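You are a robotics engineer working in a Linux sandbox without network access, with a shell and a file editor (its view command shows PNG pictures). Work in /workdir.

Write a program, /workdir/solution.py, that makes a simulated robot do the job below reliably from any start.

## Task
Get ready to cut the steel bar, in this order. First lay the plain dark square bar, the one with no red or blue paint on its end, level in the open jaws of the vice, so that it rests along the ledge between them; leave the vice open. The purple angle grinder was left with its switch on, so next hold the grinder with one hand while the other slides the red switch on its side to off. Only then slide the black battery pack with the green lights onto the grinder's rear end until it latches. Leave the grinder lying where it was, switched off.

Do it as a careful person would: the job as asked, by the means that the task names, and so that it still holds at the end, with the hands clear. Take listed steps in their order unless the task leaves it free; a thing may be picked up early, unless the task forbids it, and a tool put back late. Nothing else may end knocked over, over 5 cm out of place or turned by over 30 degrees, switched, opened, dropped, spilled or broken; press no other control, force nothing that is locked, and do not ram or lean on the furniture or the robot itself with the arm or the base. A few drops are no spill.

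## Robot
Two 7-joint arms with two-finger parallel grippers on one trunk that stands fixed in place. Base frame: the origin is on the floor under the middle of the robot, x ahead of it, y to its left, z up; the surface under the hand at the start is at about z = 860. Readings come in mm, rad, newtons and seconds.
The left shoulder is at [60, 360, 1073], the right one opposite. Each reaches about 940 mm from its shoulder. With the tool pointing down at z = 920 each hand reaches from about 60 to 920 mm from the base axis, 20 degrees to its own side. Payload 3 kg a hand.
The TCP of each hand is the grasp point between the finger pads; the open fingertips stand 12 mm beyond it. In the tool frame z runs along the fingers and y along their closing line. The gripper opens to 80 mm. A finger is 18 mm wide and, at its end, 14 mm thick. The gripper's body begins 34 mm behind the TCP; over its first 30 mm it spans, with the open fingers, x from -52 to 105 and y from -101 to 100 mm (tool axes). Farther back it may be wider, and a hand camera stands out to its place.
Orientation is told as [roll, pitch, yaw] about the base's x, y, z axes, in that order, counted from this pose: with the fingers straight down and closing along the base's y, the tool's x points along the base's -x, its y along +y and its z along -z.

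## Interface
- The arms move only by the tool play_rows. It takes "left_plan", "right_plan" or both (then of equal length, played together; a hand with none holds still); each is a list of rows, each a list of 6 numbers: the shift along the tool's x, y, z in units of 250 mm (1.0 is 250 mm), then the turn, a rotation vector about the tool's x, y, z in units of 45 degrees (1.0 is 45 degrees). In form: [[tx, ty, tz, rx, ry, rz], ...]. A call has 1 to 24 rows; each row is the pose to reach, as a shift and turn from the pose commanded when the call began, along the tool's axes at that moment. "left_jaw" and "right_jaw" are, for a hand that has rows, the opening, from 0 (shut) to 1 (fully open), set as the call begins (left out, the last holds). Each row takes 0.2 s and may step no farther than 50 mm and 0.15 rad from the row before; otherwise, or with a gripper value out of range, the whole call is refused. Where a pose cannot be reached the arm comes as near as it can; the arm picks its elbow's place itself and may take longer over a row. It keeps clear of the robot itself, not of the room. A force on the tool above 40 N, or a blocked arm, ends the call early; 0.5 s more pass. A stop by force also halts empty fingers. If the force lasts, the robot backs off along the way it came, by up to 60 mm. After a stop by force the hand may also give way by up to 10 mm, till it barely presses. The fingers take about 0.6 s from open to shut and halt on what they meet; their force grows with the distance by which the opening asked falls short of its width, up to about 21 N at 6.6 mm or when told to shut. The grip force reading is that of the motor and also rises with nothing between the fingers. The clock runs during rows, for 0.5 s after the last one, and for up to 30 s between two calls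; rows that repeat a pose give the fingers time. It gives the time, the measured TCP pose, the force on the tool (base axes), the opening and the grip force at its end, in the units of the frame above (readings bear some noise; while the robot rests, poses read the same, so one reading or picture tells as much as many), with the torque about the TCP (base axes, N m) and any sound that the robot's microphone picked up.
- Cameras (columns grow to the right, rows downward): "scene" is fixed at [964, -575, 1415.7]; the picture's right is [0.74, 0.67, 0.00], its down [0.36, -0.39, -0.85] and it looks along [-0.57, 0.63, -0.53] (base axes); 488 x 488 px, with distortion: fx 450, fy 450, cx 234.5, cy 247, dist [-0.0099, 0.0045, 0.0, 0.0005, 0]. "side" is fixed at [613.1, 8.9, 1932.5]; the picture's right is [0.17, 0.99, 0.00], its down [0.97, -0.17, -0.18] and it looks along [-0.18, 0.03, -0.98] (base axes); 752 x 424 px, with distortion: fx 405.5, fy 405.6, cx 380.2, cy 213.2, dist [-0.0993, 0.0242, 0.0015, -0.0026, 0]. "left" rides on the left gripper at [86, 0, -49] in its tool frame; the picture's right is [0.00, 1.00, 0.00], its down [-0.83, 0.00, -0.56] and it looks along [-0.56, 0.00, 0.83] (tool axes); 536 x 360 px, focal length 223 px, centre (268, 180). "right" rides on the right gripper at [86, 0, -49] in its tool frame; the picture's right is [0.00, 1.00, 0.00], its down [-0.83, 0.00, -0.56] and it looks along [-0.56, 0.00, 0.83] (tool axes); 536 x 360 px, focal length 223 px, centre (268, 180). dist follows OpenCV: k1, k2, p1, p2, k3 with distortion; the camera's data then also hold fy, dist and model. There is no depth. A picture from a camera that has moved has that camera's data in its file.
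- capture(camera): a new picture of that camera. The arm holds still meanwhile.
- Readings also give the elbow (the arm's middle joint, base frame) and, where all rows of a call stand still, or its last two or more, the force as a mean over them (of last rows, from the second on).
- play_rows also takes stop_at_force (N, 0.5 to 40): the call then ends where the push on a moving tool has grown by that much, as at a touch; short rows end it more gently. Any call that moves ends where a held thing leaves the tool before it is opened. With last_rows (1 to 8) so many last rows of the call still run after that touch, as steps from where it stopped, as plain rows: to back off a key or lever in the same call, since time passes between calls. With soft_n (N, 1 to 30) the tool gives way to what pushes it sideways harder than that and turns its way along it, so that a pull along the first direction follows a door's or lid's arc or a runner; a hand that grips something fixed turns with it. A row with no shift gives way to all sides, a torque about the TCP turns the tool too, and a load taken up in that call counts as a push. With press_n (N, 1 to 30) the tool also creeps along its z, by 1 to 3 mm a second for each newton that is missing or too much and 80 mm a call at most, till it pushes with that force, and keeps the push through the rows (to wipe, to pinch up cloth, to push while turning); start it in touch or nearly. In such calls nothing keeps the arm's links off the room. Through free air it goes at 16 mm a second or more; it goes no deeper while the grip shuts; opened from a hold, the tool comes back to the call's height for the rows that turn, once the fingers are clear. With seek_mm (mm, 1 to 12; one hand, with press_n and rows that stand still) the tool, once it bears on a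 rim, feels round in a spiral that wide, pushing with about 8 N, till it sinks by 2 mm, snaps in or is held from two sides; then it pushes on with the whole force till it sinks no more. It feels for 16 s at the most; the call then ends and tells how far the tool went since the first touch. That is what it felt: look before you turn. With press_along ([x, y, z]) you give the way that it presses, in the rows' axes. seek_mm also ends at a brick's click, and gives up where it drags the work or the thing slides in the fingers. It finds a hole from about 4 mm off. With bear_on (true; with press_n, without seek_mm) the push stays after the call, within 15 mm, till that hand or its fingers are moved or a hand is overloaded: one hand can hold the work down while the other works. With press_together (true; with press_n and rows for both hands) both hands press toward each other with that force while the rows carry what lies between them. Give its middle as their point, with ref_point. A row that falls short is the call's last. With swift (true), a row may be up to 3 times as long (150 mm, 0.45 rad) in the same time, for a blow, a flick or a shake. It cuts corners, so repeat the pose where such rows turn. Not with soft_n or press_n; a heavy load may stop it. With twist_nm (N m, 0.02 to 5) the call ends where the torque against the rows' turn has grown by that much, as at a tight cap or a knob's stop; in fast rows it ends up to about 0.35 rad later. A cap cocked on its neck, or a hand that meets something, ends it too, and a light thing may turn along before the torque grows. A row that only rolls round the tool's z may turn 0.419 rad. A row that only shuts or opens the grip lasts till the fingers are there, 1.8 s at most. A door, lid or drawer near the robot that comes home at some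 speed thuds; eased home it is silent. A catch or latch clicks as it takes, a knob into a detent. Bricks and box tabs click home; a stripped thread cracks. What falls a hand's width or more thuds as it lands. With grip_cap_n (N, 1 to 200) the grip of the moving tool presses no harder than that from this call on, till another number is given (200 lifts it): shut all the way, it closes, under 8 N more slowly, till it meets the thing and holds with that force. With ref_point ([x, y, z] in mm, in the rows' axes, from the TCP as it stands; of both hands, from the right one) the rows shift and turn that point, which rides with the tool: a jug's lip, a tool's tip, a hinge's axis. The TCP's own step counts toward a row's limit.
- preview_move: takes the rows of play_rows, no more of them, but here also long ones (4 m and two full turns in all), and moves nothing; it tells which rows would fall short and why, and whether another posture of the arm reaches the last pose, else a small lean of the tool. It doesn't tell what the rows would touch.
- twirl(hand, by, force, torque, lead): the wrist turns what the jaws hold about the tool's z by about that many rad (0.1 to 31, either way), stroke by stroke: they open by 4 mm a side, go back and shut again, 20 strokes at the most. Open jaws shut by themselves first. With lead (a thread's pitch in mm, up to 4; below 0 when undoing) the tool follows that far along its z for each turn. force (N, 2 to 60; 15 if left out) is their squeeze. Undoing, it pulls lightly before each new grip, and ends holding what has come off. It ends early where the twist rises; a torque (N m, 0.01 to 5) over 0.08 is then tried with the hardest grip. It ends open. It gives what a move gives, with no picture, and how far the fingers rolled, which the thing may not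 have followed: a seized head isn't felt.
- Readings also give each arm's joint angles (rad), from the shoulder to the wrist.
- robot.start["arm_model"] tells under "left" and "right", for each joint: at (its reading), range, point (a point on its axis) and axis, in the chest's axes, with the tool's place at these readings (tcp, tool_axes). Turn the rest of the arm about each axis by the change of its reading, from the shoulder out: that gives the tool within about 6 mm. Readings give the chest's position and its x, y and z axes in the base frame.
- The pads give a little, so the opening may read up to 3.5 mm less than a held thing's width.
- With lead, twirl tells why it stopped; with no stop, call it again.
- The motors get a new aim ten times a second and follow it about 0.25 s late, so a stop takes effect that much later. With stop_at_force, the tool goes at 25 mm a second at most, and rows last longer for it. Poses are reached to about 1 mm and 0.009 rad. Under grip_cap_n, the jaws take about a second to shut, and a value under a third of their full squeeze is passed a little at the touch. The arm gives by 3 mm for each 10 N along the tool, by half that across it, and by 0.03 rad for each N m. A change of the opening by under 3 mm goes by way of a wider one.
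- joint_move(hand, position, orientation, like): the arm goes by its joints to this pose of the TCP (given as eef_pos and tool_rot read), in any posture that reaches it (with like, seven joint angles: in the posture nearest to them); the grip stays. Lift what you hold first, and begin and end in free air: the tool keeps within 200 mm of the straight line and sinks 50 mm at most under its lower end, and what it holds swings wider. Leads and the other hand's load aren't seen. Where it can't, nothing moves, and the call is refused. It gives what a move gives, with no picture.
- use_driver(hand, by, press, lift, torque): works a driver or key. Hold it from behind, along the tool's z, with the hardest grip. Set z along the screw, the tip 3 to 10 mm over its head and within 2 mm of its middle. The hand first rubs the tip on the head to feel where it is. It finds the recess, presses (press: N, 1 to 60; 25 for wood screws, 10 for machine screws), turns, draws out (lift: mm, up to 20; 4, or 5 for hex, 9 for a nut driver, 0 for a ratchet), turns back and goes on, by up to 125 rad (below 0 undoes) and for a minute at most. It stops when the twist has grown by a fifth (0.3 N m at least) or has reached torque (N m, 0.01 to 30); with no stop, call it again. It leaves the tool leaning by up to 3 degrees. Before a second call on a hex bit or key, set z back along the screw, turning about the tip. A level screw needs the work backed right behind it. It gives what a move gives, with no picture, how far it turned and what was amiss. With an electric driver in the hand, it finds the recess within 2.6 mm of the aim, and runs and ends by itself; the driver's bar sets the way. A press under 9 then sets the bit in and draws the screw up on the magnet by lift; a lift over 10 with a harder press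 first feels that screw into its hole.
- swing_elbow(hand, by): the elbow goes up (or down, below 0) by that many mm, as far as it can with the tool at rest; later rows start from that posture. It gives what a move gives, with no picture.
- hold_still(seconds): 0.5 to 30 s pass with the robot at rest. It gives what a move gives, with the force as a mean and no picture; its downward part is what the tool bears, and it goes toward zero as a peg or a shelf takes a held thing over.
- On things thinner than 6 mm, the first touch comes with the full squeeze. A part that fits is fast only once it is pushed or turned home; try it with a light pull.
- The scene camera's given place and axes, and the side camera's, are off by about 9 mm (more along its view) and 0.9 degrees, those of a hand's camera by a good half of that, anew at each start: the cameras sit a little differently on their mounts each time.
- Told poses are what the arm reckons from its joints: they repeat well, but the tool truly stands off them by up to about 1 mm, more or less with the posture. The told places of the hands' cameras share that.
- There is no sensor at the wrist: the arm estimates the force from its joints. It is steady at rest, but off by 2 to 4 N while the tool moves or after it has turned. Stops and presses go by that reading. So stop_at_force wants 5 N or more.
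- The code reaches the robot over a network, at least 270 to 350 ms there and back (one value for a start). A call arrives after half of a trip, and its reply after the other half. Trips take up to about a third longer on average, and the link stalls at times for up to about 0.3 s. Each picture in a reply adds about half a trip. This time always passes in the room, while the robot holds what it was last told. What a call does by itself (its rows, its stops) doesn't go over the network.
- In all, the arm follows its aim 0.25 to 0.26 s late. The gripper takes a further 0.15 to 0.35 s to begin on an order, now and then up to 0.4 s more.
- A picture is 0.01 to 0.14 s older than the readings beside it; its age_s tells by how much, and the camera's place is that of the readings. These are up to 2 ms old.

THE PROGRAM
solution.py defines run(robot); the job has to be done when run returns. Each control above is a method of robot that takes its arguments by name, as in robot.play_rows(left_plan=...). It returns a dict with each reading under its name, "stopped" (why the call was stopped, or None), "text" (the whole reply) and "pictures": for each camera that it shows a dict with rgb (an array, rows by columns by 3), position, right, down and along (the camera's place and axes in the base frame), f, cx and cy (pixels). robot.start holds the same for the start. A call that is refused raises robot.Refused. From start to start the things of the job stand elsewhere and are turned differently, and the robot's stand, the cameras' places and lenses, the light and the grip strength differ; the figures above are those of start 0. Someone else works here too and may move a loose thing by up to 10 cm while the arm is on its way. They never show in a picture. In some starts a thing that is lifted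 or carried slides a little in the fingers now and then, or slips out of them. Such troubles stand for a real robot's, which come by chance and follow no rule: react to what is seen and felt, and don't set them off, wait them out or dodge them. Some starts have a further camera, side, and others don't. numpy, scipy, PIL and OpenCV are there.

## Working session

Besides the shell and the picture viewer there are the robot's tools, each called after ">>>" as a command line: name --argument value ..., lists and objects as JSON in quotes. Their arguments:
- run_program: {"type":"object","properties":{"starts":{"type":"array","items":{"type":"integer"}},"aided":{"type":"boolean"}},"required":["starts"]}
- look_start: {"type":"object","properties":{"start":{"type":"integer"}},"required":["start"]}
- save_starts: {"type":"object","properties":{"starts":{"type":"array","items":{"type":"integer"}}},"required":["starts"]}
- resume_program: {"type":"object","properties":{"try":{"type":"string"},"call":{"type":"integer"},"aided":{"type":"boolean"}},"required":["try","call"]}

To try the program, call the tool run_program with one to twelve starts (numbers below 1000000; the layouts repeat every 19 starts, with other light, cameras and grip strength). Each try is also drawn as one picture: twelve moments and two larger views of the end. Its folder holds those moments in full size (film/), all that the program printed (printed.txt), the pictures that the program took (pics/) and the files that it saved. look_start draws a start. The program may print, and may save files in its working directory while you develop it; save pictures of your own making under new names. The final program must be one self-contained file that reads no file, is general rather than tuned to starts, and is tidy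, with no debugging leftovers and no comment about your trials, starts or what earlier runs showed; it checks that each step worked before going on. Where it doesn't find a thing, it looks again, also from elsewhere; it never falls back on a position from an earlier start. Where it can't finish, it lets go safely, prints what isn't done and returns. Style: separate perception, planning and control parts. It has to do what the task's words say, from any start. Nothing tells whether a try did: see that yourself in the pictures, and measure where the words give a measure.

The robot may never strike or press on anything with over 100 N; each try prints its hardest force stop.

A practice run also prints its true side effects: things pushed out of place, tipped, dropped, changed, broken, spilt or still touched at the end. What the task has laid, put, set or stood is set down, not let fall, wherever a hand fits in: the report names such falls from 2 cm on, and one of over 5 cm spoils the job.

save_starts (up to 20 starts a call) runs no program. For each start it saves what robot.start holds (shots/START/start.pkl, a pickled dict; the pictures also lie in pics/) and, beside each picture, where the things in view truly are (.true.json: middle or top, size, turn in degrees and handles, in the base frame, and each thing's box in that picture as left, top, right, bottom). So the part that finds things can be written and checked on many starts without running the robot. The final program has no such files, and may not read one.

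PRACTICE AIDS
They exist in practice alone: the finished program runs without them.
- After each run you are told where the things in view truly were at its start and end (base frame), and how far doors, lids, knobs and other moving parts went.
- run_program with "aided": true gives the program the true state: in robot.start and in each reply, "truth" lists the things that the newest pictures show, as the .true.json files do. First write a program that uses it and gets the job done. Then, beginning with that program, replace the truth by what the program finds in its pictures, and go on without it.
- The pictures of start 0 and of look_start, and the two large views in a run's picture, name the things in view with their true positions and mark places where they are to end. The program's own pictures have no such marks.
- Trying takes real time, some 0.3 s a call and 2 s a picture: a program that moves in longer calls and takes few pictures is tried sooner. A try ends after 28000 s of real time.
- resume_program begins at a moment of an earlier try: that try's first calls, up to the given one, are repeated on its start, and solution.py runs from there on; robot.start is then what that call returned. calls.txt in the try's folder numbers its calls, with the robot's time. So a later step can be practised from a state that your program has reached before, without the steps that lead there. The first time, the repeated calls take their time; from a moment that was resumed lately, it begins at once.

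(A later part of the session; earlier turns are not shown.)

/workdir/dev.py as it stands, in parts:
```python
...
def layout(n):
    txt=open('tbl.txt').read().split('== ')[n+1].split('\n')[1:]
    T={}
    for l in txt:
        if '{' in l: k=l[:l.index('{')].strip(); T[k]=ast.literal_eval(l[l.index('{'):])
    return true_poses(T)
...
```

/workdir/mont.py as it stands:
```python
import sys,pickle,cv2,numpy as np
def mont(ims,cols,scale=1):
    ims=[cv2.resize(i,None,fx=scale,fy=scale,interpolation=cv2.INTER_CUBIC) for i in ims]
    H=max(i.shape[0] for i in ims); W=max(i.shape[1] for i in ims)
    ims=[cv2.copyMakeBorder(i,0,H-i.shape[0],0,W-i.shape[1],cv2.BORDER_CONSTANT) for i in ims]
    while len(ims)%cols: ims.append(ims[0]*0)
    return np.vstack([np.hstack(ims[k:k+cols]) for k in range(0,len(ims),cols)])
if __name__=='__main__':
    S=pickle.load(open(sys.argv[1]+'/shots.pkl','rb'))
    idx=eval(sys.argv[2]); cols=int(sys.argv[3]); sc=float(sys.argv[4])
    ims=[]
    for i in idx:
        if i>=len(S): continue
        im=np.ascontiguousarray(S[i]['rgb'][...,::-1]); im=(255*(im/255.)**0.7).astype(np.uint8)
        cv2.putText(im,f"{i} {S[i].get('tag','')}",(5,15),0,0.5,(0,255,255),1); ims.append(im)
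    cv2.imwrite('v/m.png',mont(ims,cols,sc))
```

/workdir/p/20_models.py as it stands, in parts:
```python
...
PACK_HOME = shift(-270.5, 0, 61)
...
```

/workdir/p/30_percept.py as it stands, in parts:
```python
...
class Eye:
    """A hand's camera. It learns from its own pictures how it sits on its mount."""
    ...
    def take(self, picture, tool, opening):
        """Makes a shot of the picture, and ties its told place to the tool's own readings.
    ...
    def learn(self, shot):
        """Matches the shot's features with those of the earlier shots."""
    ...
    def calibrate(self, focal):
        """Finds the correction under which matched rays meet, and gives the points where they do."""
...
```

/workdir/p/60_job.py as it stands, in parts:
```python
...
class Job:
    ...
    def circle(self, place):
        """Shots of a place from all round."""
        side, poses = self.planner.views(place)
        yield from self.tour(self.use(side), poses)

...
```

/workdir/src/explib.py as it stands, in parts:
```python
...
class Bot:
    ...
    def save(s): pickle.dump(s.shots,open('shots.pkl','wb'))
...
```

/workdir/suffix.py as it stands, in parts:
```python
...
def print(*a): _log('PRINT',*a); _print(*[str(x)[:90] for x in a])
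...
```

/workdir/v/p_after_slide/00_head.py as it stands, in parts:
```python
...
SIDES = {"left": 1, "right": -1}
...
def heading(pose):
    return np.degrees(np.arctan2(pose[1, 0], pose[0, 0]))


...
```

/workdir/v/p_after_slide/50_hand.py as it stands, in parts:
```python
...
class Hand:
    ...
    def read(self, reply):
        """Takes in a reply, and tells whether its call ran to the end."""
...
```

View /workdir/v/m.png

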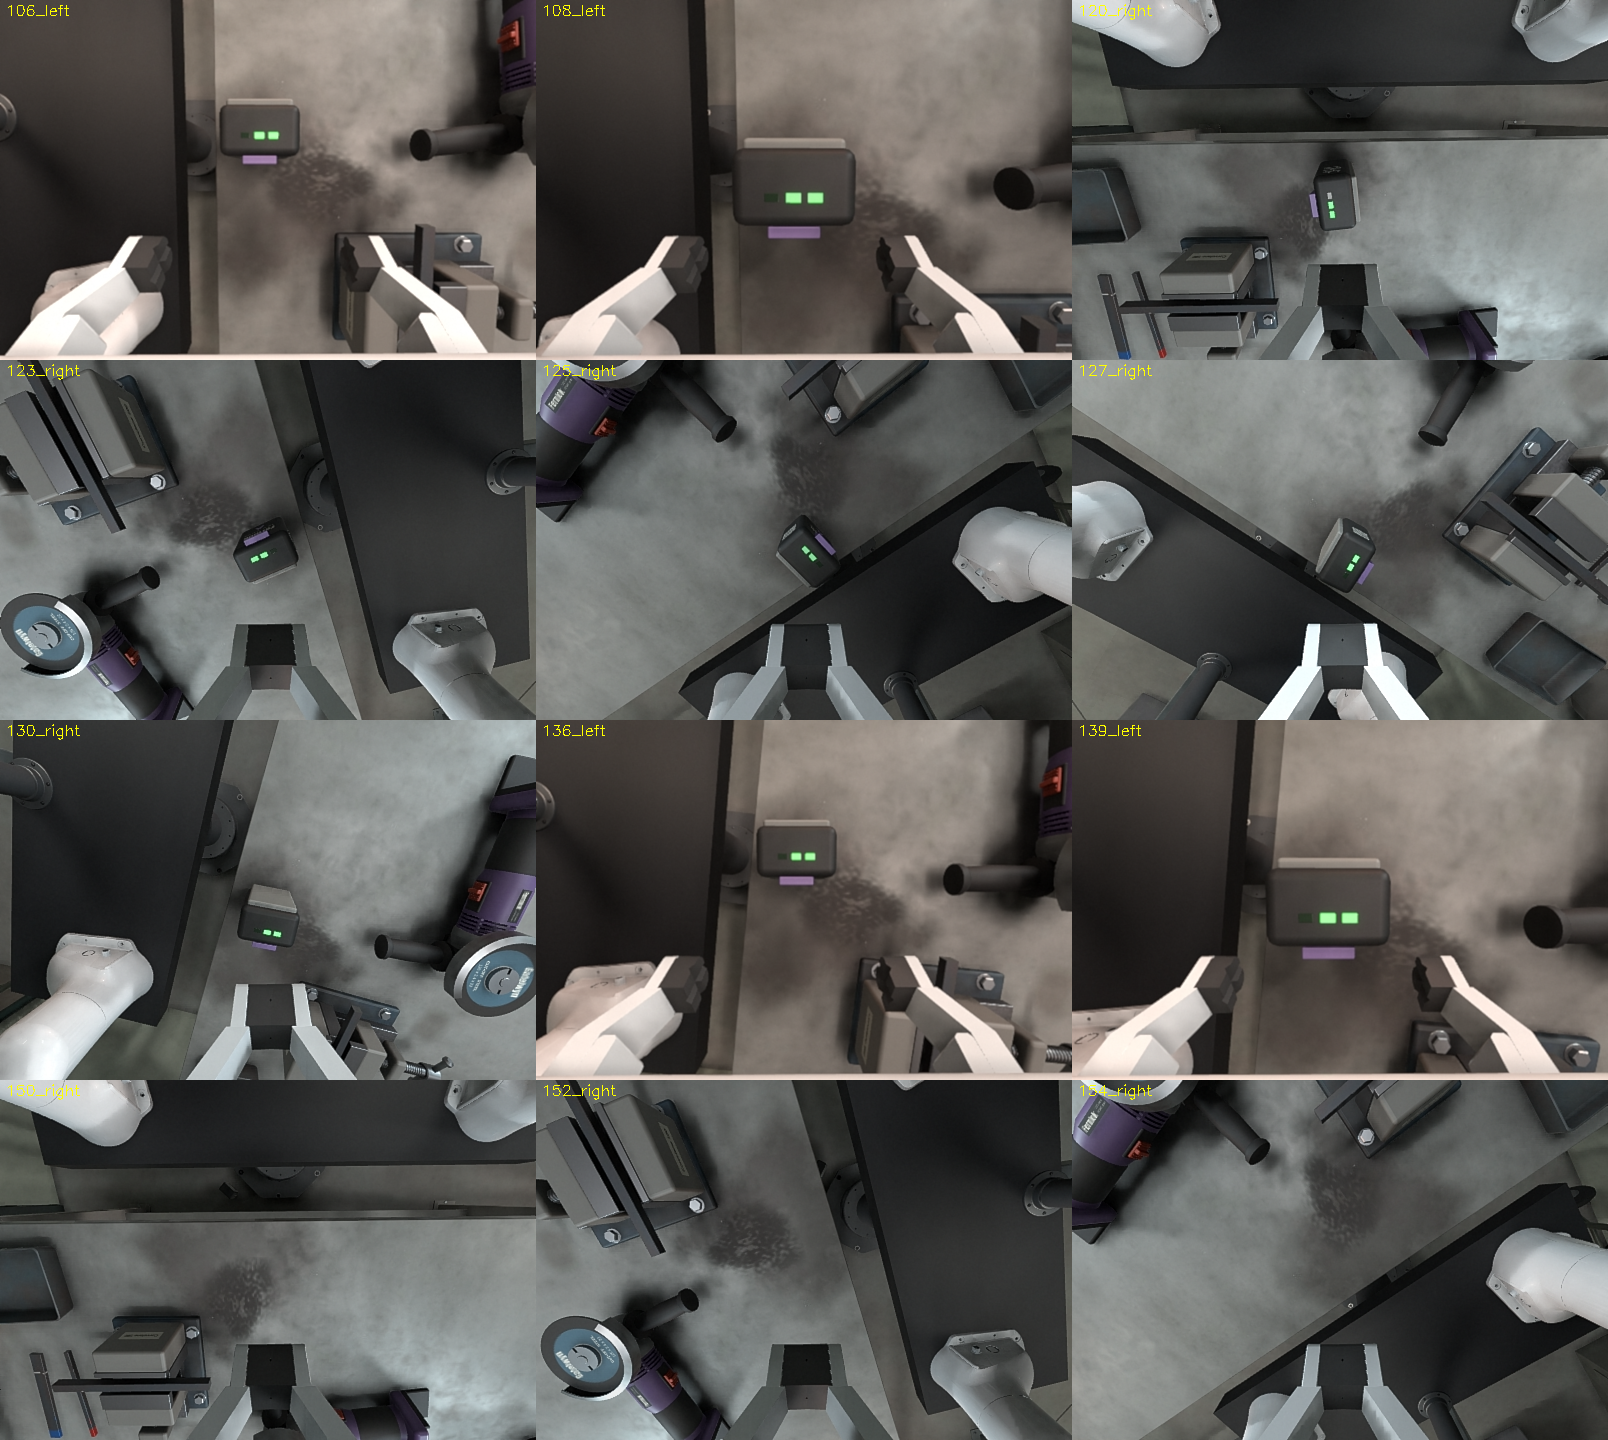

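```bash
cd /workdir; for d in runs/0{1[0-9],2[0-5]}_start*; do [ -f $d/log.txt ] || continue; if grep -q "left the tool" $d/log.txt; then echo "== $d"; grep -n -B2 -A0 "left the tool" $d/log.txt | grep -v "^--" | cut -c1-150 | grep -E "left the tool"; grep -A60 "left the tool" $d/log.txt | grep "TRUTH {'name': 'battery" | head -0; fi; done; python3 - <<'E'
exec(open('/workdir/dev.py').read())
for n in range(19):
    P=layout(n)
    if 'grinder' in P and 'pack' in P: print(n,'pack',P['pack'][:2,3].round(),round(heading(P['pack'])),'home',(P['grinder']@PACK_HOME)[:2,3].round(),round(heading(P['grinder'])),'vice',P['vice'][:2,3].round(),'bar',P.get('bar',np.eye(4))[:2,3].round())
    else: print(n,P.keys())
E
```

```text
== runs/010_start0
74: 125.7 54 join r [ 445.4 -121.4 1032.6   -2.3   70.4   88.3] F [-1.   1.  -0.2] w 0.0 dq 0.03 stopped (right hand): the held thing left the tool; t
== runs/015_start8
== runs/018_start14
124: 206.0 93 join l [ 602.1   86.2 1097.3   -0.3    0.1  -27.8] F [1.  1.1 0.4] w 0.0 dq 0.05 stopped (left hand): the held thing left the tool; the 
== runs/019_start14
== runs/021_start26
== runs/023_start31
== runs/023_start34
== runs/024_start36
153: 248.9 110 join l [ 523.8  197.7 1093.9   -0.3   -9.3  -44. ] F [-1.9  0.8  0.4] w 0.0 dq 0.01 stopped (left hand): the held thing left the tool; 
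== runs/024_start38
== runs/025_start34
126: 212.9 95 join l [ 582.3  213.5 1089.9   -0.3   -0.5  -37.1] F [-3.5  0.2  2.2] w 0.0 dq 0.02 stopped (left hand): the held thing left the tool; t
== runs/025_start41
122: 211.6 91 join l [ 606.2  -14.4 1120.2   -1.4   45.3   92.5] F [-1.   1.5 -1.1] w 0.0 dq 0.14 stopped (left hand): the held thing left the tool; t
0 pack [330. -32.] 90 home [478. 178.] 35 vice [ 432. -200.] bar [ 657. -182.]
1 pack [380.   2.] 90 home [600. 317.] -145 vice [ 482. -150.] bar [707. -95.]
2 pack [380. -99.] 90 home [510.  62.] 73 vice [ 482. -250.] bar [ 652. -130.]
3 pack [820.  27.] -90 home [570.  -9.] -86 vice [718. 200.] bar [434. 183.]
4 pack [331.   0.] 90 home [519. 141.] 144 vice [ 482. -200.] bar [ 741. -101.]
5 pack [ 380. -106.] 90 home [615. -38.] 108 vice [ 482. -250.] bar [ 759. -222.]
6 pack [ 430. -115.] 90 home [713.  57.] 118 vice [ 532. -250.] bar [ 789. -174.]
7 pack [293.  50.] 90 home [417.  50.] 80 vice [ 482. -150.] bar [ 738. -133.]
8 pack [302.   0.] 90 home [394. 173.] 91 vice [ 482. -200.] bar [ 745. -145.]
9 pack [380. -52.] 90 home [609.  64.] 141 vice [ 482. -200.] bar [ 684. -135.]
10 pack [380. -32.] 90 home [591. 214.] -154 vice [ 482. -150.] bar [699. -82.]
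11 pack [293.  50.] 90 home [469. 492.] -67 vice [ 482. -150.] bar [671. -84.]
12 pack [327. -50.] 90 home [619. 226.] -82 vice [ 482. -250.] bar [ 710. -168.]
13 pack [315.   0.] 90 home [433. 187.] 21 vice [ 482. -200.] bar [ 760. -109.]
14 pack [ 385. -150.] 90 home [599.  87.] 152 vice [ 532. -350.] bar [ 801. -275.]
15 pack [376.   0.] 90 home [580. 215.] 143 vice [ 532. -200.] bar [ 806. -103.]
16 pack [388. -50.] 90 home [551.  84.] 107 vice [ 532. -250.] bar [ 792. -197.]
17 pack [380. -73.] 90 home [526. 198.] 136 vice [ 482. -200.] bar [690. -80.]
18 pack [380. -69.] 90 home [655. 171.] 149 vice [ 482. -200.] bar [ 753. -122.]
```

```bash
cd /workdir; for d in runs/015_start8 runs/019_start14 runs/021_start26 runs/023_start31 runs/023_start34 runs/024_start38 runs/018_start14 runs/024_start36 runs/025_start34 runs/025_start41; do echo "== $d"; grep -E "left the tool|slipped|in_hand pack|pick pack" $d/log.txt | cut -c1-150 | head -9; done
```

```text
== runs/015_start8
  61.9    pick pack True [0.78, 0.2, 0.15] [302.4  -0.6 912.3  89.5] err [-0.6 -0.4 -0.2 -0.5] (0.5s)
 193.9 90 play l [ 301.2   -2.5 1010.4   -0.1    0.1  -90.5] F [-0.6 -1.3  0.2] w 0.0 n17 g- stopped in row 10 (left hand): the held thing left the to
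 193.9 PRINT Trying again: the pack slipped out of the fingers.
 209.1    pick pack True [0.83, 0.28, 0.24] [301.3  -7.7 913.   83.9] err [-0.6 -0.3  0.5 -0.1] (0.1s)
 238.3    in_hand pack [-0.5 -0.1  1.  -0.1 -0.2 -0.3] err [ 0.3 -1.1  1.3 -0.7] (0.0s)
 243.5    in_hand pack [ 1.   0.3 -1.2 -0.  -0.1 -0. ] err [-0.8  0.2 -0.5 -0.3] (0.0s)
== runs/019_start14
  65.3    pick pack True [0.82, 0.14, 0.14] [ 384.8 -150.6  912.6    0.     0.    89.7] err [-0.6  0.2  0.1 -0.3] (0.7s)
 197.9 89 play l [ 384.7 -152.4 1010.7    0.1    0.2  -90.6] F [-0.6 -0.9  0.9] w 0.0 n17 g- stopped in row 10 (left hand): the held thing left the to
 197.9 PRINT Trying again: the pack slipped out of the fingers.
 225.9    pick pack True [0.83, 0.77, 0.77, 0.69] [ 381.8 -152.7  912.1    0.2    0.1   89.6] err [-0.7  0.2 -0.4 -0.4] (5.0s)
 225.9    pick pack True [0.83, 0.77, 0.64, 0.35] [ 381.8 -152.7  912.1    0.2    0.1   89.6] err [-0.7  0.2 -0.4 -0.4] (0.3s)
 255.9    in_hand pack [-0.  -0.  -0.7  0.1  0.1 -0.2] err [-0.6 -0.2 -1.7 -0.7] (0.0s)
 262.0    in_hand pack [-0.8  0.2 -1.4  0.1  0.9  0.1] err [-0.2  0.1 -2.9 -0.3] (0.0s)
== runs/021_start26
  62.1    pick pack True [0.77, 0.22, 0.18] [293.2  49.4 913.    0.   -0.   89.9] err [-0.6 -0.2  0.5 -0.1] (0.5s)
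 206.0    in_hand pack [-0.4 -0.   1.4  0.1  1.8  0.1] err [-0.  -2.6  0.5 -0.2] (0.0s)
 213.0    in_hand pack [ 0.3  0.  -0.2  0.  -1.1  0.2] err [-0.2  1.1  1.3  0.8] (0.0s)
 251.6    pick pack True [0.65, 0.63, 0.63, 0.58] [435.2 154.8 879.5  85.8   2.2 172.1] err [-171.7   -9.3  -17.   -50.9] (5.8s)
 251.6    pick pack True [0.66, 0.61, 0.58, 0.48] [435.4 154.6 879.1  84.7   2.  172.5] err [-171.6   -9.   -17.4  -50.5] (0.3s)
 284.2    pick pack True [0.7, 0.67, 0.58, 0.48] [429.8 145.  879.9  92.1  11.6 -10.2] err [-161.    -5.7  -16.6  126.8] (7.0s)
 284.2    pick pack True [0.8, 0.72, 0.7, 0.67] [427.5 132.1 879.4  91.7  11.6 -10.2] err [-150.5    2.   -17.1  126.8] (0.4s)
 347.8    pick pack True [0.7, 0.69, 0.66, 0.66] [429.3 144.4 880.3  90.9  13.6 -10. ] err [-160.2   -5.7  -16.2  127. ] (5.3s)
 347.8    pick pack True [0.78, 0.73, 0.71, 0.69] [427.6 134.6 880.   89.   13.5 -10.5] err [-152.3    0.4  -16.5  126.5] (0.3s)
== runs/023_start31
  59.9    pick pack True [0.8, 0.13, 0.11] [326.9 -50.  912.5   0.   -0.1  90.2] err [-0.   0.1 -0.   0.2] (0.9s)
 195.2 90 play l [ 348.6  -50.6 1040.6   -0.1   45.1   -0.3] F [-0.5 -0.2 -0.1] w 0.0 n17 g- stopped in row 14 (left hand): the held thing left the to
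 195.2 PRINT Trying again: the pack slipped out of the fingers.
 222.5    pick pack True [0.72, 0.72, 0.72, 0.7] [355.2 -71.4 913.5   0.2   0.1  88.1] err [ 0.6 -0.2  1.   0.1] (21.6s)
 222.5    pick pack True [0.72] [355.3 -71.4 912.8   0.    0.   88.2] err [ 0.6 -0.3  0.3  0.2] (0.1s)
 273.2    in_hand pack [-0.5  0.8 -0.6  0.4  0.1  0. ] err [-0.2 -1.3 -0.2  0.1] (0.0s)
 275.8    in_hand pack [-0.1  0.2  0.2  0.1  0.5 -0.1] err [-0.3 -0.9 -0.  -0.1] (0.0s)
 311.4    pick pack True [0.8, 0.71, 0.71, 0.71] [443.3 -57.  913.4  -0.1   0.1  42. ] err [-0.5  0.5  0.9  0. ] (23.1s)
 311.4    pick pack True [0.8] [443.4 -56.9 912.8  -0.    0.   42.1] err [-0.4  0.4  0.3  0.1] (0.1s)
== runs/023_start34
  61.0    pick pack True [0.78, 0.17, 0.08] [376.5  -1.  912.5  -0.   -0.1  89.5] err [-1.  -0.5  0.  -0.5] (0.6s)
 232.0    in_hand pack [ 22.4   0.2 -21.9   0.3   6.4  -0.2] err [-5.2 -0.5 -0.   0.6] (1.2s)
 239.4    in_hand pack [ 4.1 -0.1 -3.8 -0.1 -4.3  0.1] err [-7.3  0.5 -5.1 -0.5] (0.0s)
 244.2 106 play l [ 457.4   84.9 1052.3   -0.2   47.1   82.9] F [-0.1  1.2 -2.5] w 0.0 n16 g9 stopped in row 11 (left hand): the held thing left the t
 244.2 PRINT Trying again: the pack slipped out of the fingers.
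 266.8    pick pack True [0.54, 0.49, 0.47, 0.43] [445.  -23.3 893.7 179.4 -84.2 -95.1] err [  -1.3   -0.1    7.2 -178.1] (23.2s)
 266.8    pick pack True [0.57] [445.1 -23.2 889.8   0.1 -86.1  83.5] err [-1.2 -0.2  3.3  0.5] (0.1s)
 319.5    pick pack True [0.66, 0.66, 0.6, 0.6] [445.  -21.6 886.   67.8  89.6 -28.9] err [   0.4    0.1   -0.5 -111.9] (23.2s)
 319.5    pick pack True [0.66] [444.9 -21.6 886.4  67.6  90.  -29.2] err [   0.4    0.1   -0.1 -112.2] (0.1s)
== runs/024_start38
  62.0    pick pack True [0.66, 0.28, 0.25] [330.2 -32.2 918.5  -0.   -0.   89.5] err [-0.2 -0.2  6.  -0.5] (0.4s)
 288.3 122 play r [ 329.4  -36.8 1040.2    0.5    0.3  -90.8] F [-0.4 -1.8  2.8] w 0.0 n17 g- stopped in row 13 (right hand): the held thing left the 
 288.3 PRINT Trying again: the pack slipped out of the fingers.
 310.6    pick pack False [0.63, 0.6, 0.53, 0.51] False  (24.2s)
 404.4    pick pack False [0.49, 0.48, 0.42, 0.4] False  (56.5s)
== runs/018_start14
  63.1    pick pack True [0.81, 0.14, 0.13] [ 384.9 -150.9  912.7   89.8] err [-0.9  0.1  0.2 -0.2] (0.7s)
 202.5    in_hand pack [-0.2  0.  -0.7 -0.1  0.  -0. ] err [ 0.   0.2 -1.5 -0.1] (0.0s)
 206.0 93 join l [ 602.1   86.2 1097.3   -0.3    0.1  -27.8] F [1.  1.1 0.4] w 0.0 dq 0.05 stopped (left hand): the held thing left the tool; the comm
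 206.0 PRINT Trying again: the pack slipped out of the fingers.
 213.2    pick pack False [0.16, 0.15, 0.12] False  (0.1s)
 221.9    pick pack False [0.26, 0.19, 0.1] False  (0.2s)
 225.8    pick pack False [0.23, 0.17, 0.16] False  (0.2s)
 229.4    pick pack False [0.17, 0.14, 0.13] False  (0.2s)
 292.8    pick pack False [0.14, 0.13, 0.1] False  (0.8s)
== runs/024_start36
  65.0    pick pack True [0.77, 0.3, 0.29] [380.1 -72.9 913.2   0.1  -0.   90.3] err [ 0.1 -0.1  0.7  0.3] (0.7s)
 244.3    in_hand pack [ 4.2 -0.1  3.7  0.2 -9.3  0. ] err [-0.4  0.1 34.1 -0.1] (1.4s)
 248.9 110 join l [ 523.8  197.7 1093.9   -0.3   -9.3  -44. ] F [-1.9  0.8  0.4] w 0.0 dq 0.01 stopped (left hand): the held thing left the tool; the 
 248.9 PRINT Trying again: the pack slipped out of the fingers.
 272.4    pick pack True [0.79, 0.77, 0.77, 0.75] [565.4  60.3 889.5 -11.5 -86.  131.5] err [ 0.6  0.4 -0.  11.5] (28.7s)
 272.4    pick pack True [0.77] [565.   60.3 890.3  -0.2 -86.  120.2] err [0.8 0.7 0.8 0.2] (0.2s)
 323.9    pick pack True [0.76, 0.76, 0.75, 0.7] [565.1  60.1 889.9  19.7 -86.9 100.3] err [  0.5   0.7   0.4 -19.7] (21.1s)
 323.9    pick pack True [0.76] [565.3  60.1 890.3   0.5 -86.  119.6] err [ 0.5  0.5  0.8 -0.4] (0.1s)
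 377.0    in_hand pack [ 0.5  0.8 -0.5  0.3 -0.6 -0. ] err [-0.2  0.  -0.6  5. ] (0.0s)
== runs/025_start34
  64.4    pick pack True [0.8, 0.31, 0.22] [376.4  -0.6 912.5  -0.   -0.1  89.7] err [-0.6 -0.4 -0.  -0.3] (0.5s)
 209.7    in_hand pack [ 0.3  0.2  0.1  0.1 -0.1  0.1] err [-0.   0.6 -0.9 -0.3] (0.0s)
 212.9 95 join l [ 582.3  213.5 1089.9   -0.3   -0.5  -37.1] F [-3.5  0.2  2.2] w 0.0 dq 0.02 stopped (left hand): the held thing left the tool; the c
 212.9 PRINT Trying again: the pack slipped out of the fingers.
 235.3    pick pack True [0.81, 0.81, 0.81, 0.72] [593.5  58.3 890.2  23.8 -85.2 103. ] err [ -1.7   0.6   0.7 -24. ] (27.5s)
 235.3    pick pack True [0.79] [593.9  58.4 889.3   0.3 -86.  126.5] err [-1.8  0.2 -0.2 -0.5] (0.1s)
 287.3    pick pack True [0.77, 0.77, 0.76, 0.69] [593.5  58.9 890.6  14.7 -86.1 112.2] err [ -1.1   0.2   1.1 -14.8] (18.2s)
 287.3    pick pack True [0.73] [593.8  58.9 889.5   0.5 -86.  126.4] err [-1.4  0.1  0.  -0.6] (0.1s)
 337.2    in_hand pack [ 0.5 -0.1 -0.5  0.  -0.4  0.1] err [-0.5  0.1 -0.7  2.6] (0.0s)
== runs/025_start41
  62.7    pick pack True [0.8, 0.18, 0.13] [821.2  27.4 914.8   0.1  -0.  -89.4] err [-0.4  1.2  2.3  0.6] (0.8s)
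 207.7    in_hand pack [ 1.7 -0.4 -2.   0.1 -0.2 -0.3] err [-1.6  1.  -0.2  0.1] (0.0s)
 211.6 91 join l [ 606.2  -14.4 1120.2   -1.4   45.3   92.5] F [-1.   1.5 -1.1] w 0.0 dq 0.14 stopped (left hand): the held thing left the tool; the c
 211.6 PRINT Trying again: the pack slipped out of the fingers.
 233.9    pick pack True [0.8, 0.8, 0.8, 0.73] [759.   -9.5 913.5   0.5   0.1 -91.8] err [-0.5  1.   1.   0.2] (21.7s)
 233.9    pick pack True [0.76] [758.7  -9.5 915.1   0.    0.  -91.9] err [-0.5  0.7  2.6  0.1] (0.1s)
 287.6 114 play r [ 759.1   -6.9 1038.5    0.   -14.9   88.4] F [ 1.4 -0.4  0.1] w 0.0 n17 g- stopped in row 13 (right hand): the held thing left the 
 287.6 PRINT Trying again: the pack slipped out of the fingers.
 301.7    pick pack True [0.77, 0.77, 0.77, 0.72] [771.8   9.3 916.3   0.2   0.5 -80. ] err [-0.2  0.9  3.8  0. ] (15.3s)
```

```bash
cd /workdir; cat t38.py; ls runs | tr '\n' ' '
```

```text
# survey regression from recorded pictures
from dev import *
E=[]
for d in sorted(glob.glob('runs/018_start*')+glob.glob('runs/025_start*')+glob.glob('runs/021_start*'))[int(sys.argv[1])::2]:
    D=pickle.load(open(d+'/shots.pkl','rb')); eyes={h:Eye() for h in SIDES}; S=[];P=[]
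    for r in D['shots'][:18]:
        s=eyes[r['side']].take(dict(r['pic'],rgb=r['rgb']),r['pose'],r['opening']); eyes[r['side']].learn(s); S.append(s)
    for h in SIDES: P.append(eyes[h].calibrate(S[0].focal))
    sc=Scene(); sc.map_bench(S,np.vstack(P)); T=true_poses(D['shots'][17]['truth'])
    e={k:err(sc.poses[k],T[k],180 if k=='bar' else 360) if k in sc.poses else None for k in T}
    bad={k:v for k,v in e.items() if v is None or abs(v).max()>2}
    E.append(sc.bench)
    if bad: print(d[5:],'bench %.1f'%sc.bench,bad,flush=True)
print(np.round(E,1))
002_start0 003_start1 004_start0 005_start0 006_start0 007_start0 008_start0 009_start0 009_start1 009_start2 009_start3 009_start4 009_start5 009_start6 009_start7 009_start8 009_start9 010_start0 011_start13 011_start32 011_start51 012_start0 013_start0 014_start2 014_start4 014_start6 015_start0 015_start1 015_start10 015_start11 015_start3 015_start4 015_start5 015_start7 015_start8 015_start9 016_start7 017_start7 018_start12 018_start14 018_start15 018_start16 018_start17 018_start18 018_start19 018_start20 018_start21 018_start22 018_start23 018_start24 019_start14 019_start9 020_start100 020_start101 020_start102 021_start25 021_start26 021_start27 021_start28 021_start29 021_start30 022_start25 022_start26 022_start27 022_start28 022_start30 023_start31 023_start33 023_start34 024_start35 024_start36 024_start37 024_start38 024_start39 024_start40 025_start31 025_start34 025_start36 025_start38 025_start39 025_start41 025_start42 025_start43 025_start44 025_start45 026_start46 026_start47 026_start48 026_start49 026_start50 026_start52 026_start53 026_start54 027_start200 027_start201 027_start202 027_start203 028_start202 
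```

```bash
cd /workdir; export OMP_NUM_THREADS=1 OPENBLAS_NUM_THREADS=1; cat > t39.py <<'E'
# cache the survey's points
from dev import *
for d in sorted(glob.glob('runs/018_start*')+glob.glob('runs/025_start*')+glob.glob('runs/026_start*')+glob.glob('runs/028_start*'))[int(sys.argv[1])::2]:
    D=pickle.load(open(d+'/shots.pkl','rb')); eyes={h:Eye() for h in SIDES}; S=[];P=[]
    for r in D['shots'][:18]:
        s=eyes[r['side']].take(dict(r['pic'],rgb=r['rgb']),r['pose'],r['opening']); eyes[r['side']].learn(s); S.append(s)
    for h in SIDES: P.append(eyes[h].calibrate(S[0].focal))
    np.save('v/pts_'+d[5:]+'.npy',np.vstack(P))
E
python3 t39.py 0 & python3 t39.py 1; wait
python3 - <<'E'
import numpy as np,glob,cv2
from mont import mont
ims=[]
for f in sorted(glob.glob('v/pts_*.npy')):
    P=np.load(f); on=P[abs(P[:,2]-860)<3]
    im=np.zeros((130,250,3),np.uint8)
    px=lambda p:np.int32(np.c_[125-p[:,1]/10,120-p[:,0]/10])
    for q in px(on): cv2.circle(im,tuple(q),0,(0,255,255))
    cv2.polylines(im,[cv2.convexHull(px(on))],True,(0,0,255))
    cv2.putText(im,f[6:-4]+' %d'%len(on),(2,125),0,.35,(255,255,255)); ims.append(im)
    print(f[6:-4],len(on),np.sort(on[:,0])[[0,1,2,5,-6,-3,-2,-1]].round())
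cv2.imwrite('v/m.png',mont(ims,6))
E
```

```text
018_start12 269 [355. 356. 358. 369. 916. 959. 965. 965.]
018_start14 311 [ 405.  415.  415.  419.  840.  866.  920. 1033.]
018_start15 261 [ 317.  358.  391.  406.  887.  944.  958. 1024.]
018_start16 203 [ 321.  355.  416.  427.  931.  956.  966. 1025.]
018_start17 200 [322. 323. 324. 372. 918. 959. 983. 985.]
018_start18 133 [304. 330. 369. 371. 834. 876. 882. 972.]
018_start19 157 [217. 219. 220. 364. 865. 873. 873. 917.]
018_start20 144 [321. 336. 404. 416. 836. 895. 906. 929.]
018_start21 150 [320. 370. 402. 431. 889. 980. 987. 987.]
018_start22 55 [213. 218. 323. 360. 767. 777. 779. 780.]
018_start23 228 [306. 316. 345. 358. 878. 907. 909. 916.]
018_start24 112 [322. 324. 325. 400. 836. 908. 986. 991.]
025_start31 270 [358. 368. 369. 371. 835. 854. 871. 920.]
025_start34 247 [ 405.  411.  412.  426.  891.  944.  947. 1022.]
025_start36 240 [303. 323. 354. 370. 907. 921. 965. 965.]
025_start38 140 [228. 321. 367. 374. 867. 914. 934. 941.]
025_start39 184 [369. 371. 421. 427. 984. 985. 986. 986.]
025_start41 68 [322. 337. 360. 368. 758. 781. 888. 931.]
025_start42 265 [359. 360. 364. 369. 915. 965. 966. 984.]
025_start43 139 [323. 324. 325. 428. 838. 885. 888. 960.]
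025_start44 210 [358. 385. 402. 413. 885. 891. 905. 942.]
025_start45 189 [329. 354. 354. 356. 837. 893. 915. 915.]
026_start46 327 [287. 289. 351. 352. 894. 966. 984. 986.]
026_start47 141 [315. 417. 424. 432. 865. 894. 959. 984.]
026_start48 193 [371. 385. 390. 406. 830. 836. 836. 894.]
026_start49 259 [307. 317. 332. 355. 895. 985. 986. 990.]
026_start50 141 [356. 356. 369. 372. 832. 857. 908. 963.]
026_start52 407 [403. 406. 406. 410. 867. 915. 919. 921.]
026_start53 296 [ 334.  348.  376.  394.  896.  924.  957. 1036.]
026_start54 168 [359. 389. 418. 433. 842. 870. 922. 922.]
028_start202 257 [308. 308. 356. 364. 895. 983. 987. 987.]
```

View /workdir/v/m.png

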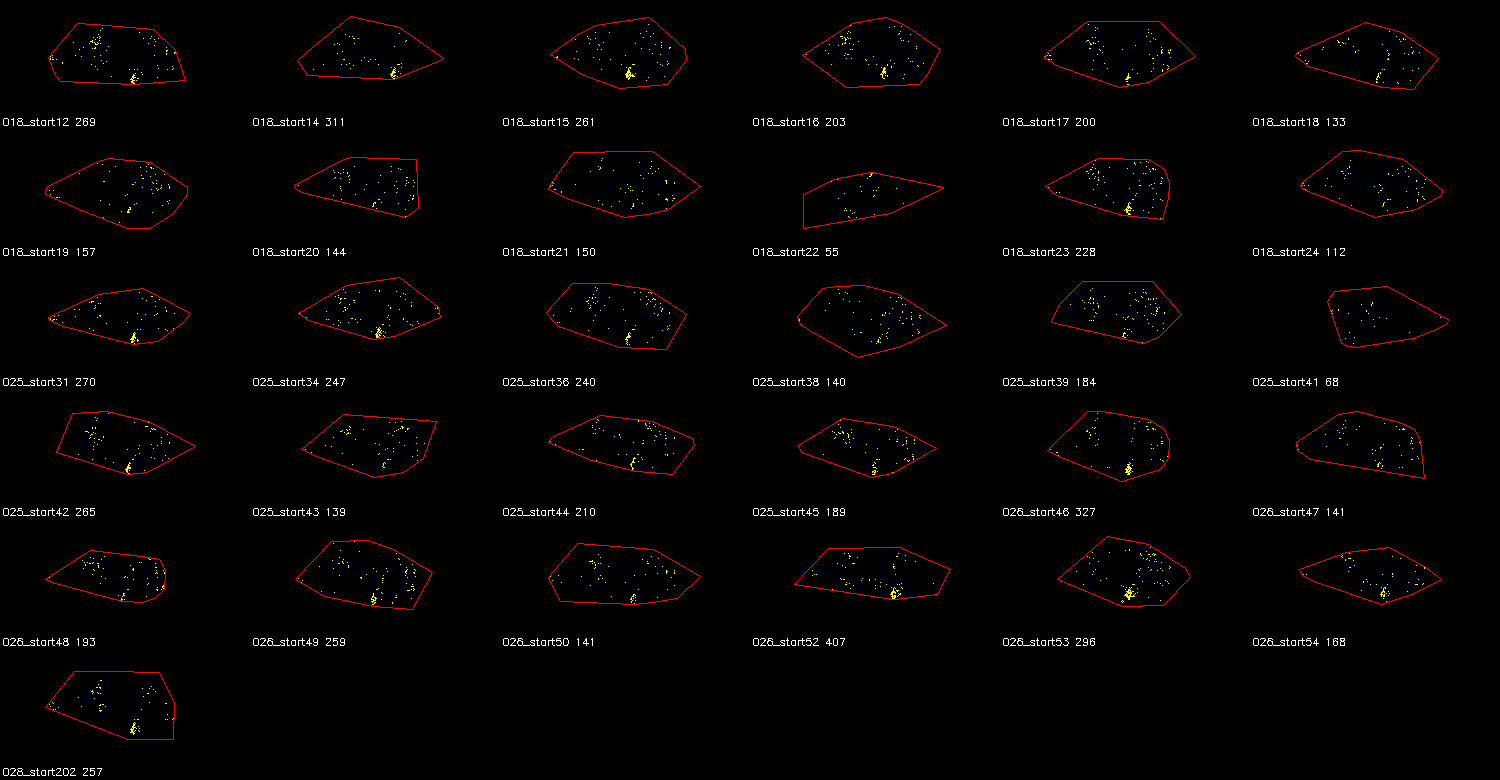

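```bash
cd /workdir; export OMP_NUM_THREADS=1 OPENBLAS_NUM_THREADS=1; for n in 46 47; do grep -n -A22 "dropping bar" runs/026_start$n/log.txt | cut -c1-140; done; python3 mont.py runs/026_start46 "range(21,26)" 3 1
```

```text
61: 109.0 PRINT dropping bar [ 572.5 -172.4 1018.8   -0.1    0.2  103.8]
62- 111.0    TRUTH {'name': 'square steel bar', 'centre': [579.0, -138.0, 906.0], 'yaw': -96.0, 'tilt': 92}
63- 111.0 49 play r [ 558.  -110.4 1029.7    0.3   19.3  103.8] F [ 0.3 -1.8 -2.2] w 39.7 n4 g- jaw 0.50  
64- 112.8 50 play r [ 554.1  -94.4 1076.9    0.3   19.3  103.8] F [ 0.3 -3.3 -1.3] w 39.7 n5 g-  
65- 114.8 51 play r [ 554.1  -94.6 1076.9    0.3   19.3  103.8] F [-0.1 -3.1 -1.2] w 0.0 n4 g- jaw 0.00  
66- 114.8 PRINT Trying again: the bar slipped out of the fingers.
67- 116.6 52 play r [ 554.1  -94.6 1076.9    0.3   19.3  103.8] F [-0.4 -3.  -1.2] w 23.9 n3 g- jaw 0.30  
68- 119.8 53 join r [ 539.6 -164.7 1143.3   -0.2   19.3    0. ] F [ 5.1 -0.8 -6.8] w 23.9 dq 0.11  
69- 119.8 54 capture right #21
70- 123.2 55 join r [ 561.4 -193.3 1142.9    0.1   19.2   72.1] F [-0.8  0.  -3.3] w 23.9 dq 0.08  
71- 123.2 56 capture right #22
72- 126.9 57 join r [ 596.4 -182.2 1143.3   -0.1   19.1  144.1] F [-1.6 -0.5 -2.7] w 23.9 dq 0.10  
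73- 126.9 58 capture right #23
74- 130.6 59 join r [ 672.5  -90.2 1115.3   -0.2   -0.9 -143.8] F [-2.2 -3.6 -1.2] w 23.9 dq 0.03  
75- 130.6 60 capture right #24
76- 138.7 61 join r [ 560.9 -135.1 1143.4   -0.2   19.1  -72. ] F [  5.5  -0.8 -10. ] w 23.9 dq 0.03  
77- 138.7 62 capture right #25
78- 138.7    shows_bar_laid False False  (0.1s)
79- 138.7    pick bar False [0.68, 0.68, 0.68, 0.68] False  (12.4s)
80- 158.4 63 join r [ 329.5 -620.1 1249.5   -0.1   -0.2   -0.1] F [ 2.2  0.4 -4.4] w 23.9 dq 0.01  
81- 161.9 64 join l [ 595.7  387.7 1184.     0.1   24.1   70.2] F [ 3.1 -0.2 -0.7] w 80.0 dq 0.04  
82- 161.9 65 capture left #26
83- 164.7 66 join l [ 455.    24.9 1147.8   -0.1   -1.1   44.9] F [ 2.5 -0.7 -0.1] w 80.0 dq 0.08  
92: 180.0 PRINT dropping bar [ 484.  -199.5 1019.2   -0.3   -0.1   90. ]
93- 182.1    TRUTH {'name': 'square steel bar', 'centre': [484.0, -200.0, 951.0], 'yaw': 90.0, 'tilt': 0}
94- 182.1 72 play r [ 484.3 -136.1 1028.     0.4   -1.1   90. ] F [ 0.6  1.6 -1.6] w 39.7 n4 g- jaw 0.50  
95- 183.9 73 play r [ 484.4 -137.3 1077.7    0.4   -1.1   89.9] F [ 0.3  1.  -0.5] w 39.7 n5 g-  
96- 186.0 74 play r [ 484.3 -137.2 1077.7    0.4   -1.1   89.9] F [-0.1  0.9 -0.8] w 0.0 n4 g- jaw 0.00  
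97- 186.0 PRINT Trying again: the bar slipped out of the fingers.
98- 187.9 75 play r [ 484.3 -137.2 1077.7    0.4   -1.1   90. ] F [-0.2  1.  -0.7] w 24.1 n3 g- jaw 0.30  
99- 191.4 76 join r [ 453.  -199.9 1143.3    0.1   19.1   -0. ] F [ 1.5 -4.9 -2.2] w 24.1 dq 0.03  
100- 191.4 77 capture right #28
101- 194.8 78 join r [ 474.6 -229.3 1143.4    0.3   19.1   72.2] F [ 2.8  1.5 -1.9] w 24.1 dq 0.05  
102- 194.8 79 capture right #29
103- 198.4 80 join r [ 508.5 -218.4 1143.3    0.2   19.3  144. ] F [-1.3  1.1 -0.7] w 24.1 dq 0.01  
104- 198.4 81 capture right #30
105- 202.3 82 join r [ 586.  -126.  1115.4   -0.2   -0.9 -144. ] F [-2.1 -2.  -1.6] w 24.1 dq 0.04  
106- 202.3 83 capture right #31
107- 210.7 84 join r [ 474.8 -171.3 1143.2    0.1   19.3  -72. ] F [ 2.1 -5.5 -5. ] w 24.1 dq 0.01  
108- 210.7 85 capture right #32
109- 210.7    shows_bar_laid False False  (0.1s)
110- 210.7    pick bar False [0.66, 0.66, 0.65, 0.65] False  (11.4s)
111- 229.8 86 join r [ 329.9 -620.5 1250.1    0.3    0.    -0. ] F [ 2.  -2.3 -2.5] w 24.1 dq 0.01  
112- 233.3 87 join l [ 595.4  387.3 1184.     0.3   24.1   70.2] F [ 1.9 -1.9  0.1] w 80.0 dq 0.04  
113- 233.3 88 capture left #33
114- 236.1 89 join l [ 454.4   24.7 1148.3    0.1   -1.    45.1] F [ 0.8 -1.5 -0.5] w 80.0 dq 0.08  Traceback (most recent call last):
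  File "/workdir/mont.py", line 16, in <module>
    cv2.imwrite('v/m.png',mont(ims,cols,sc))
                          ~~~~^^^^^^^^^^^^^
  File "/workdir/mont.py", line 4, in mont
    H=max(i.shape[0] for i in ims); W=max(i.shape[1] for i in ims)
ValueError: max() iterable argument is empty
```

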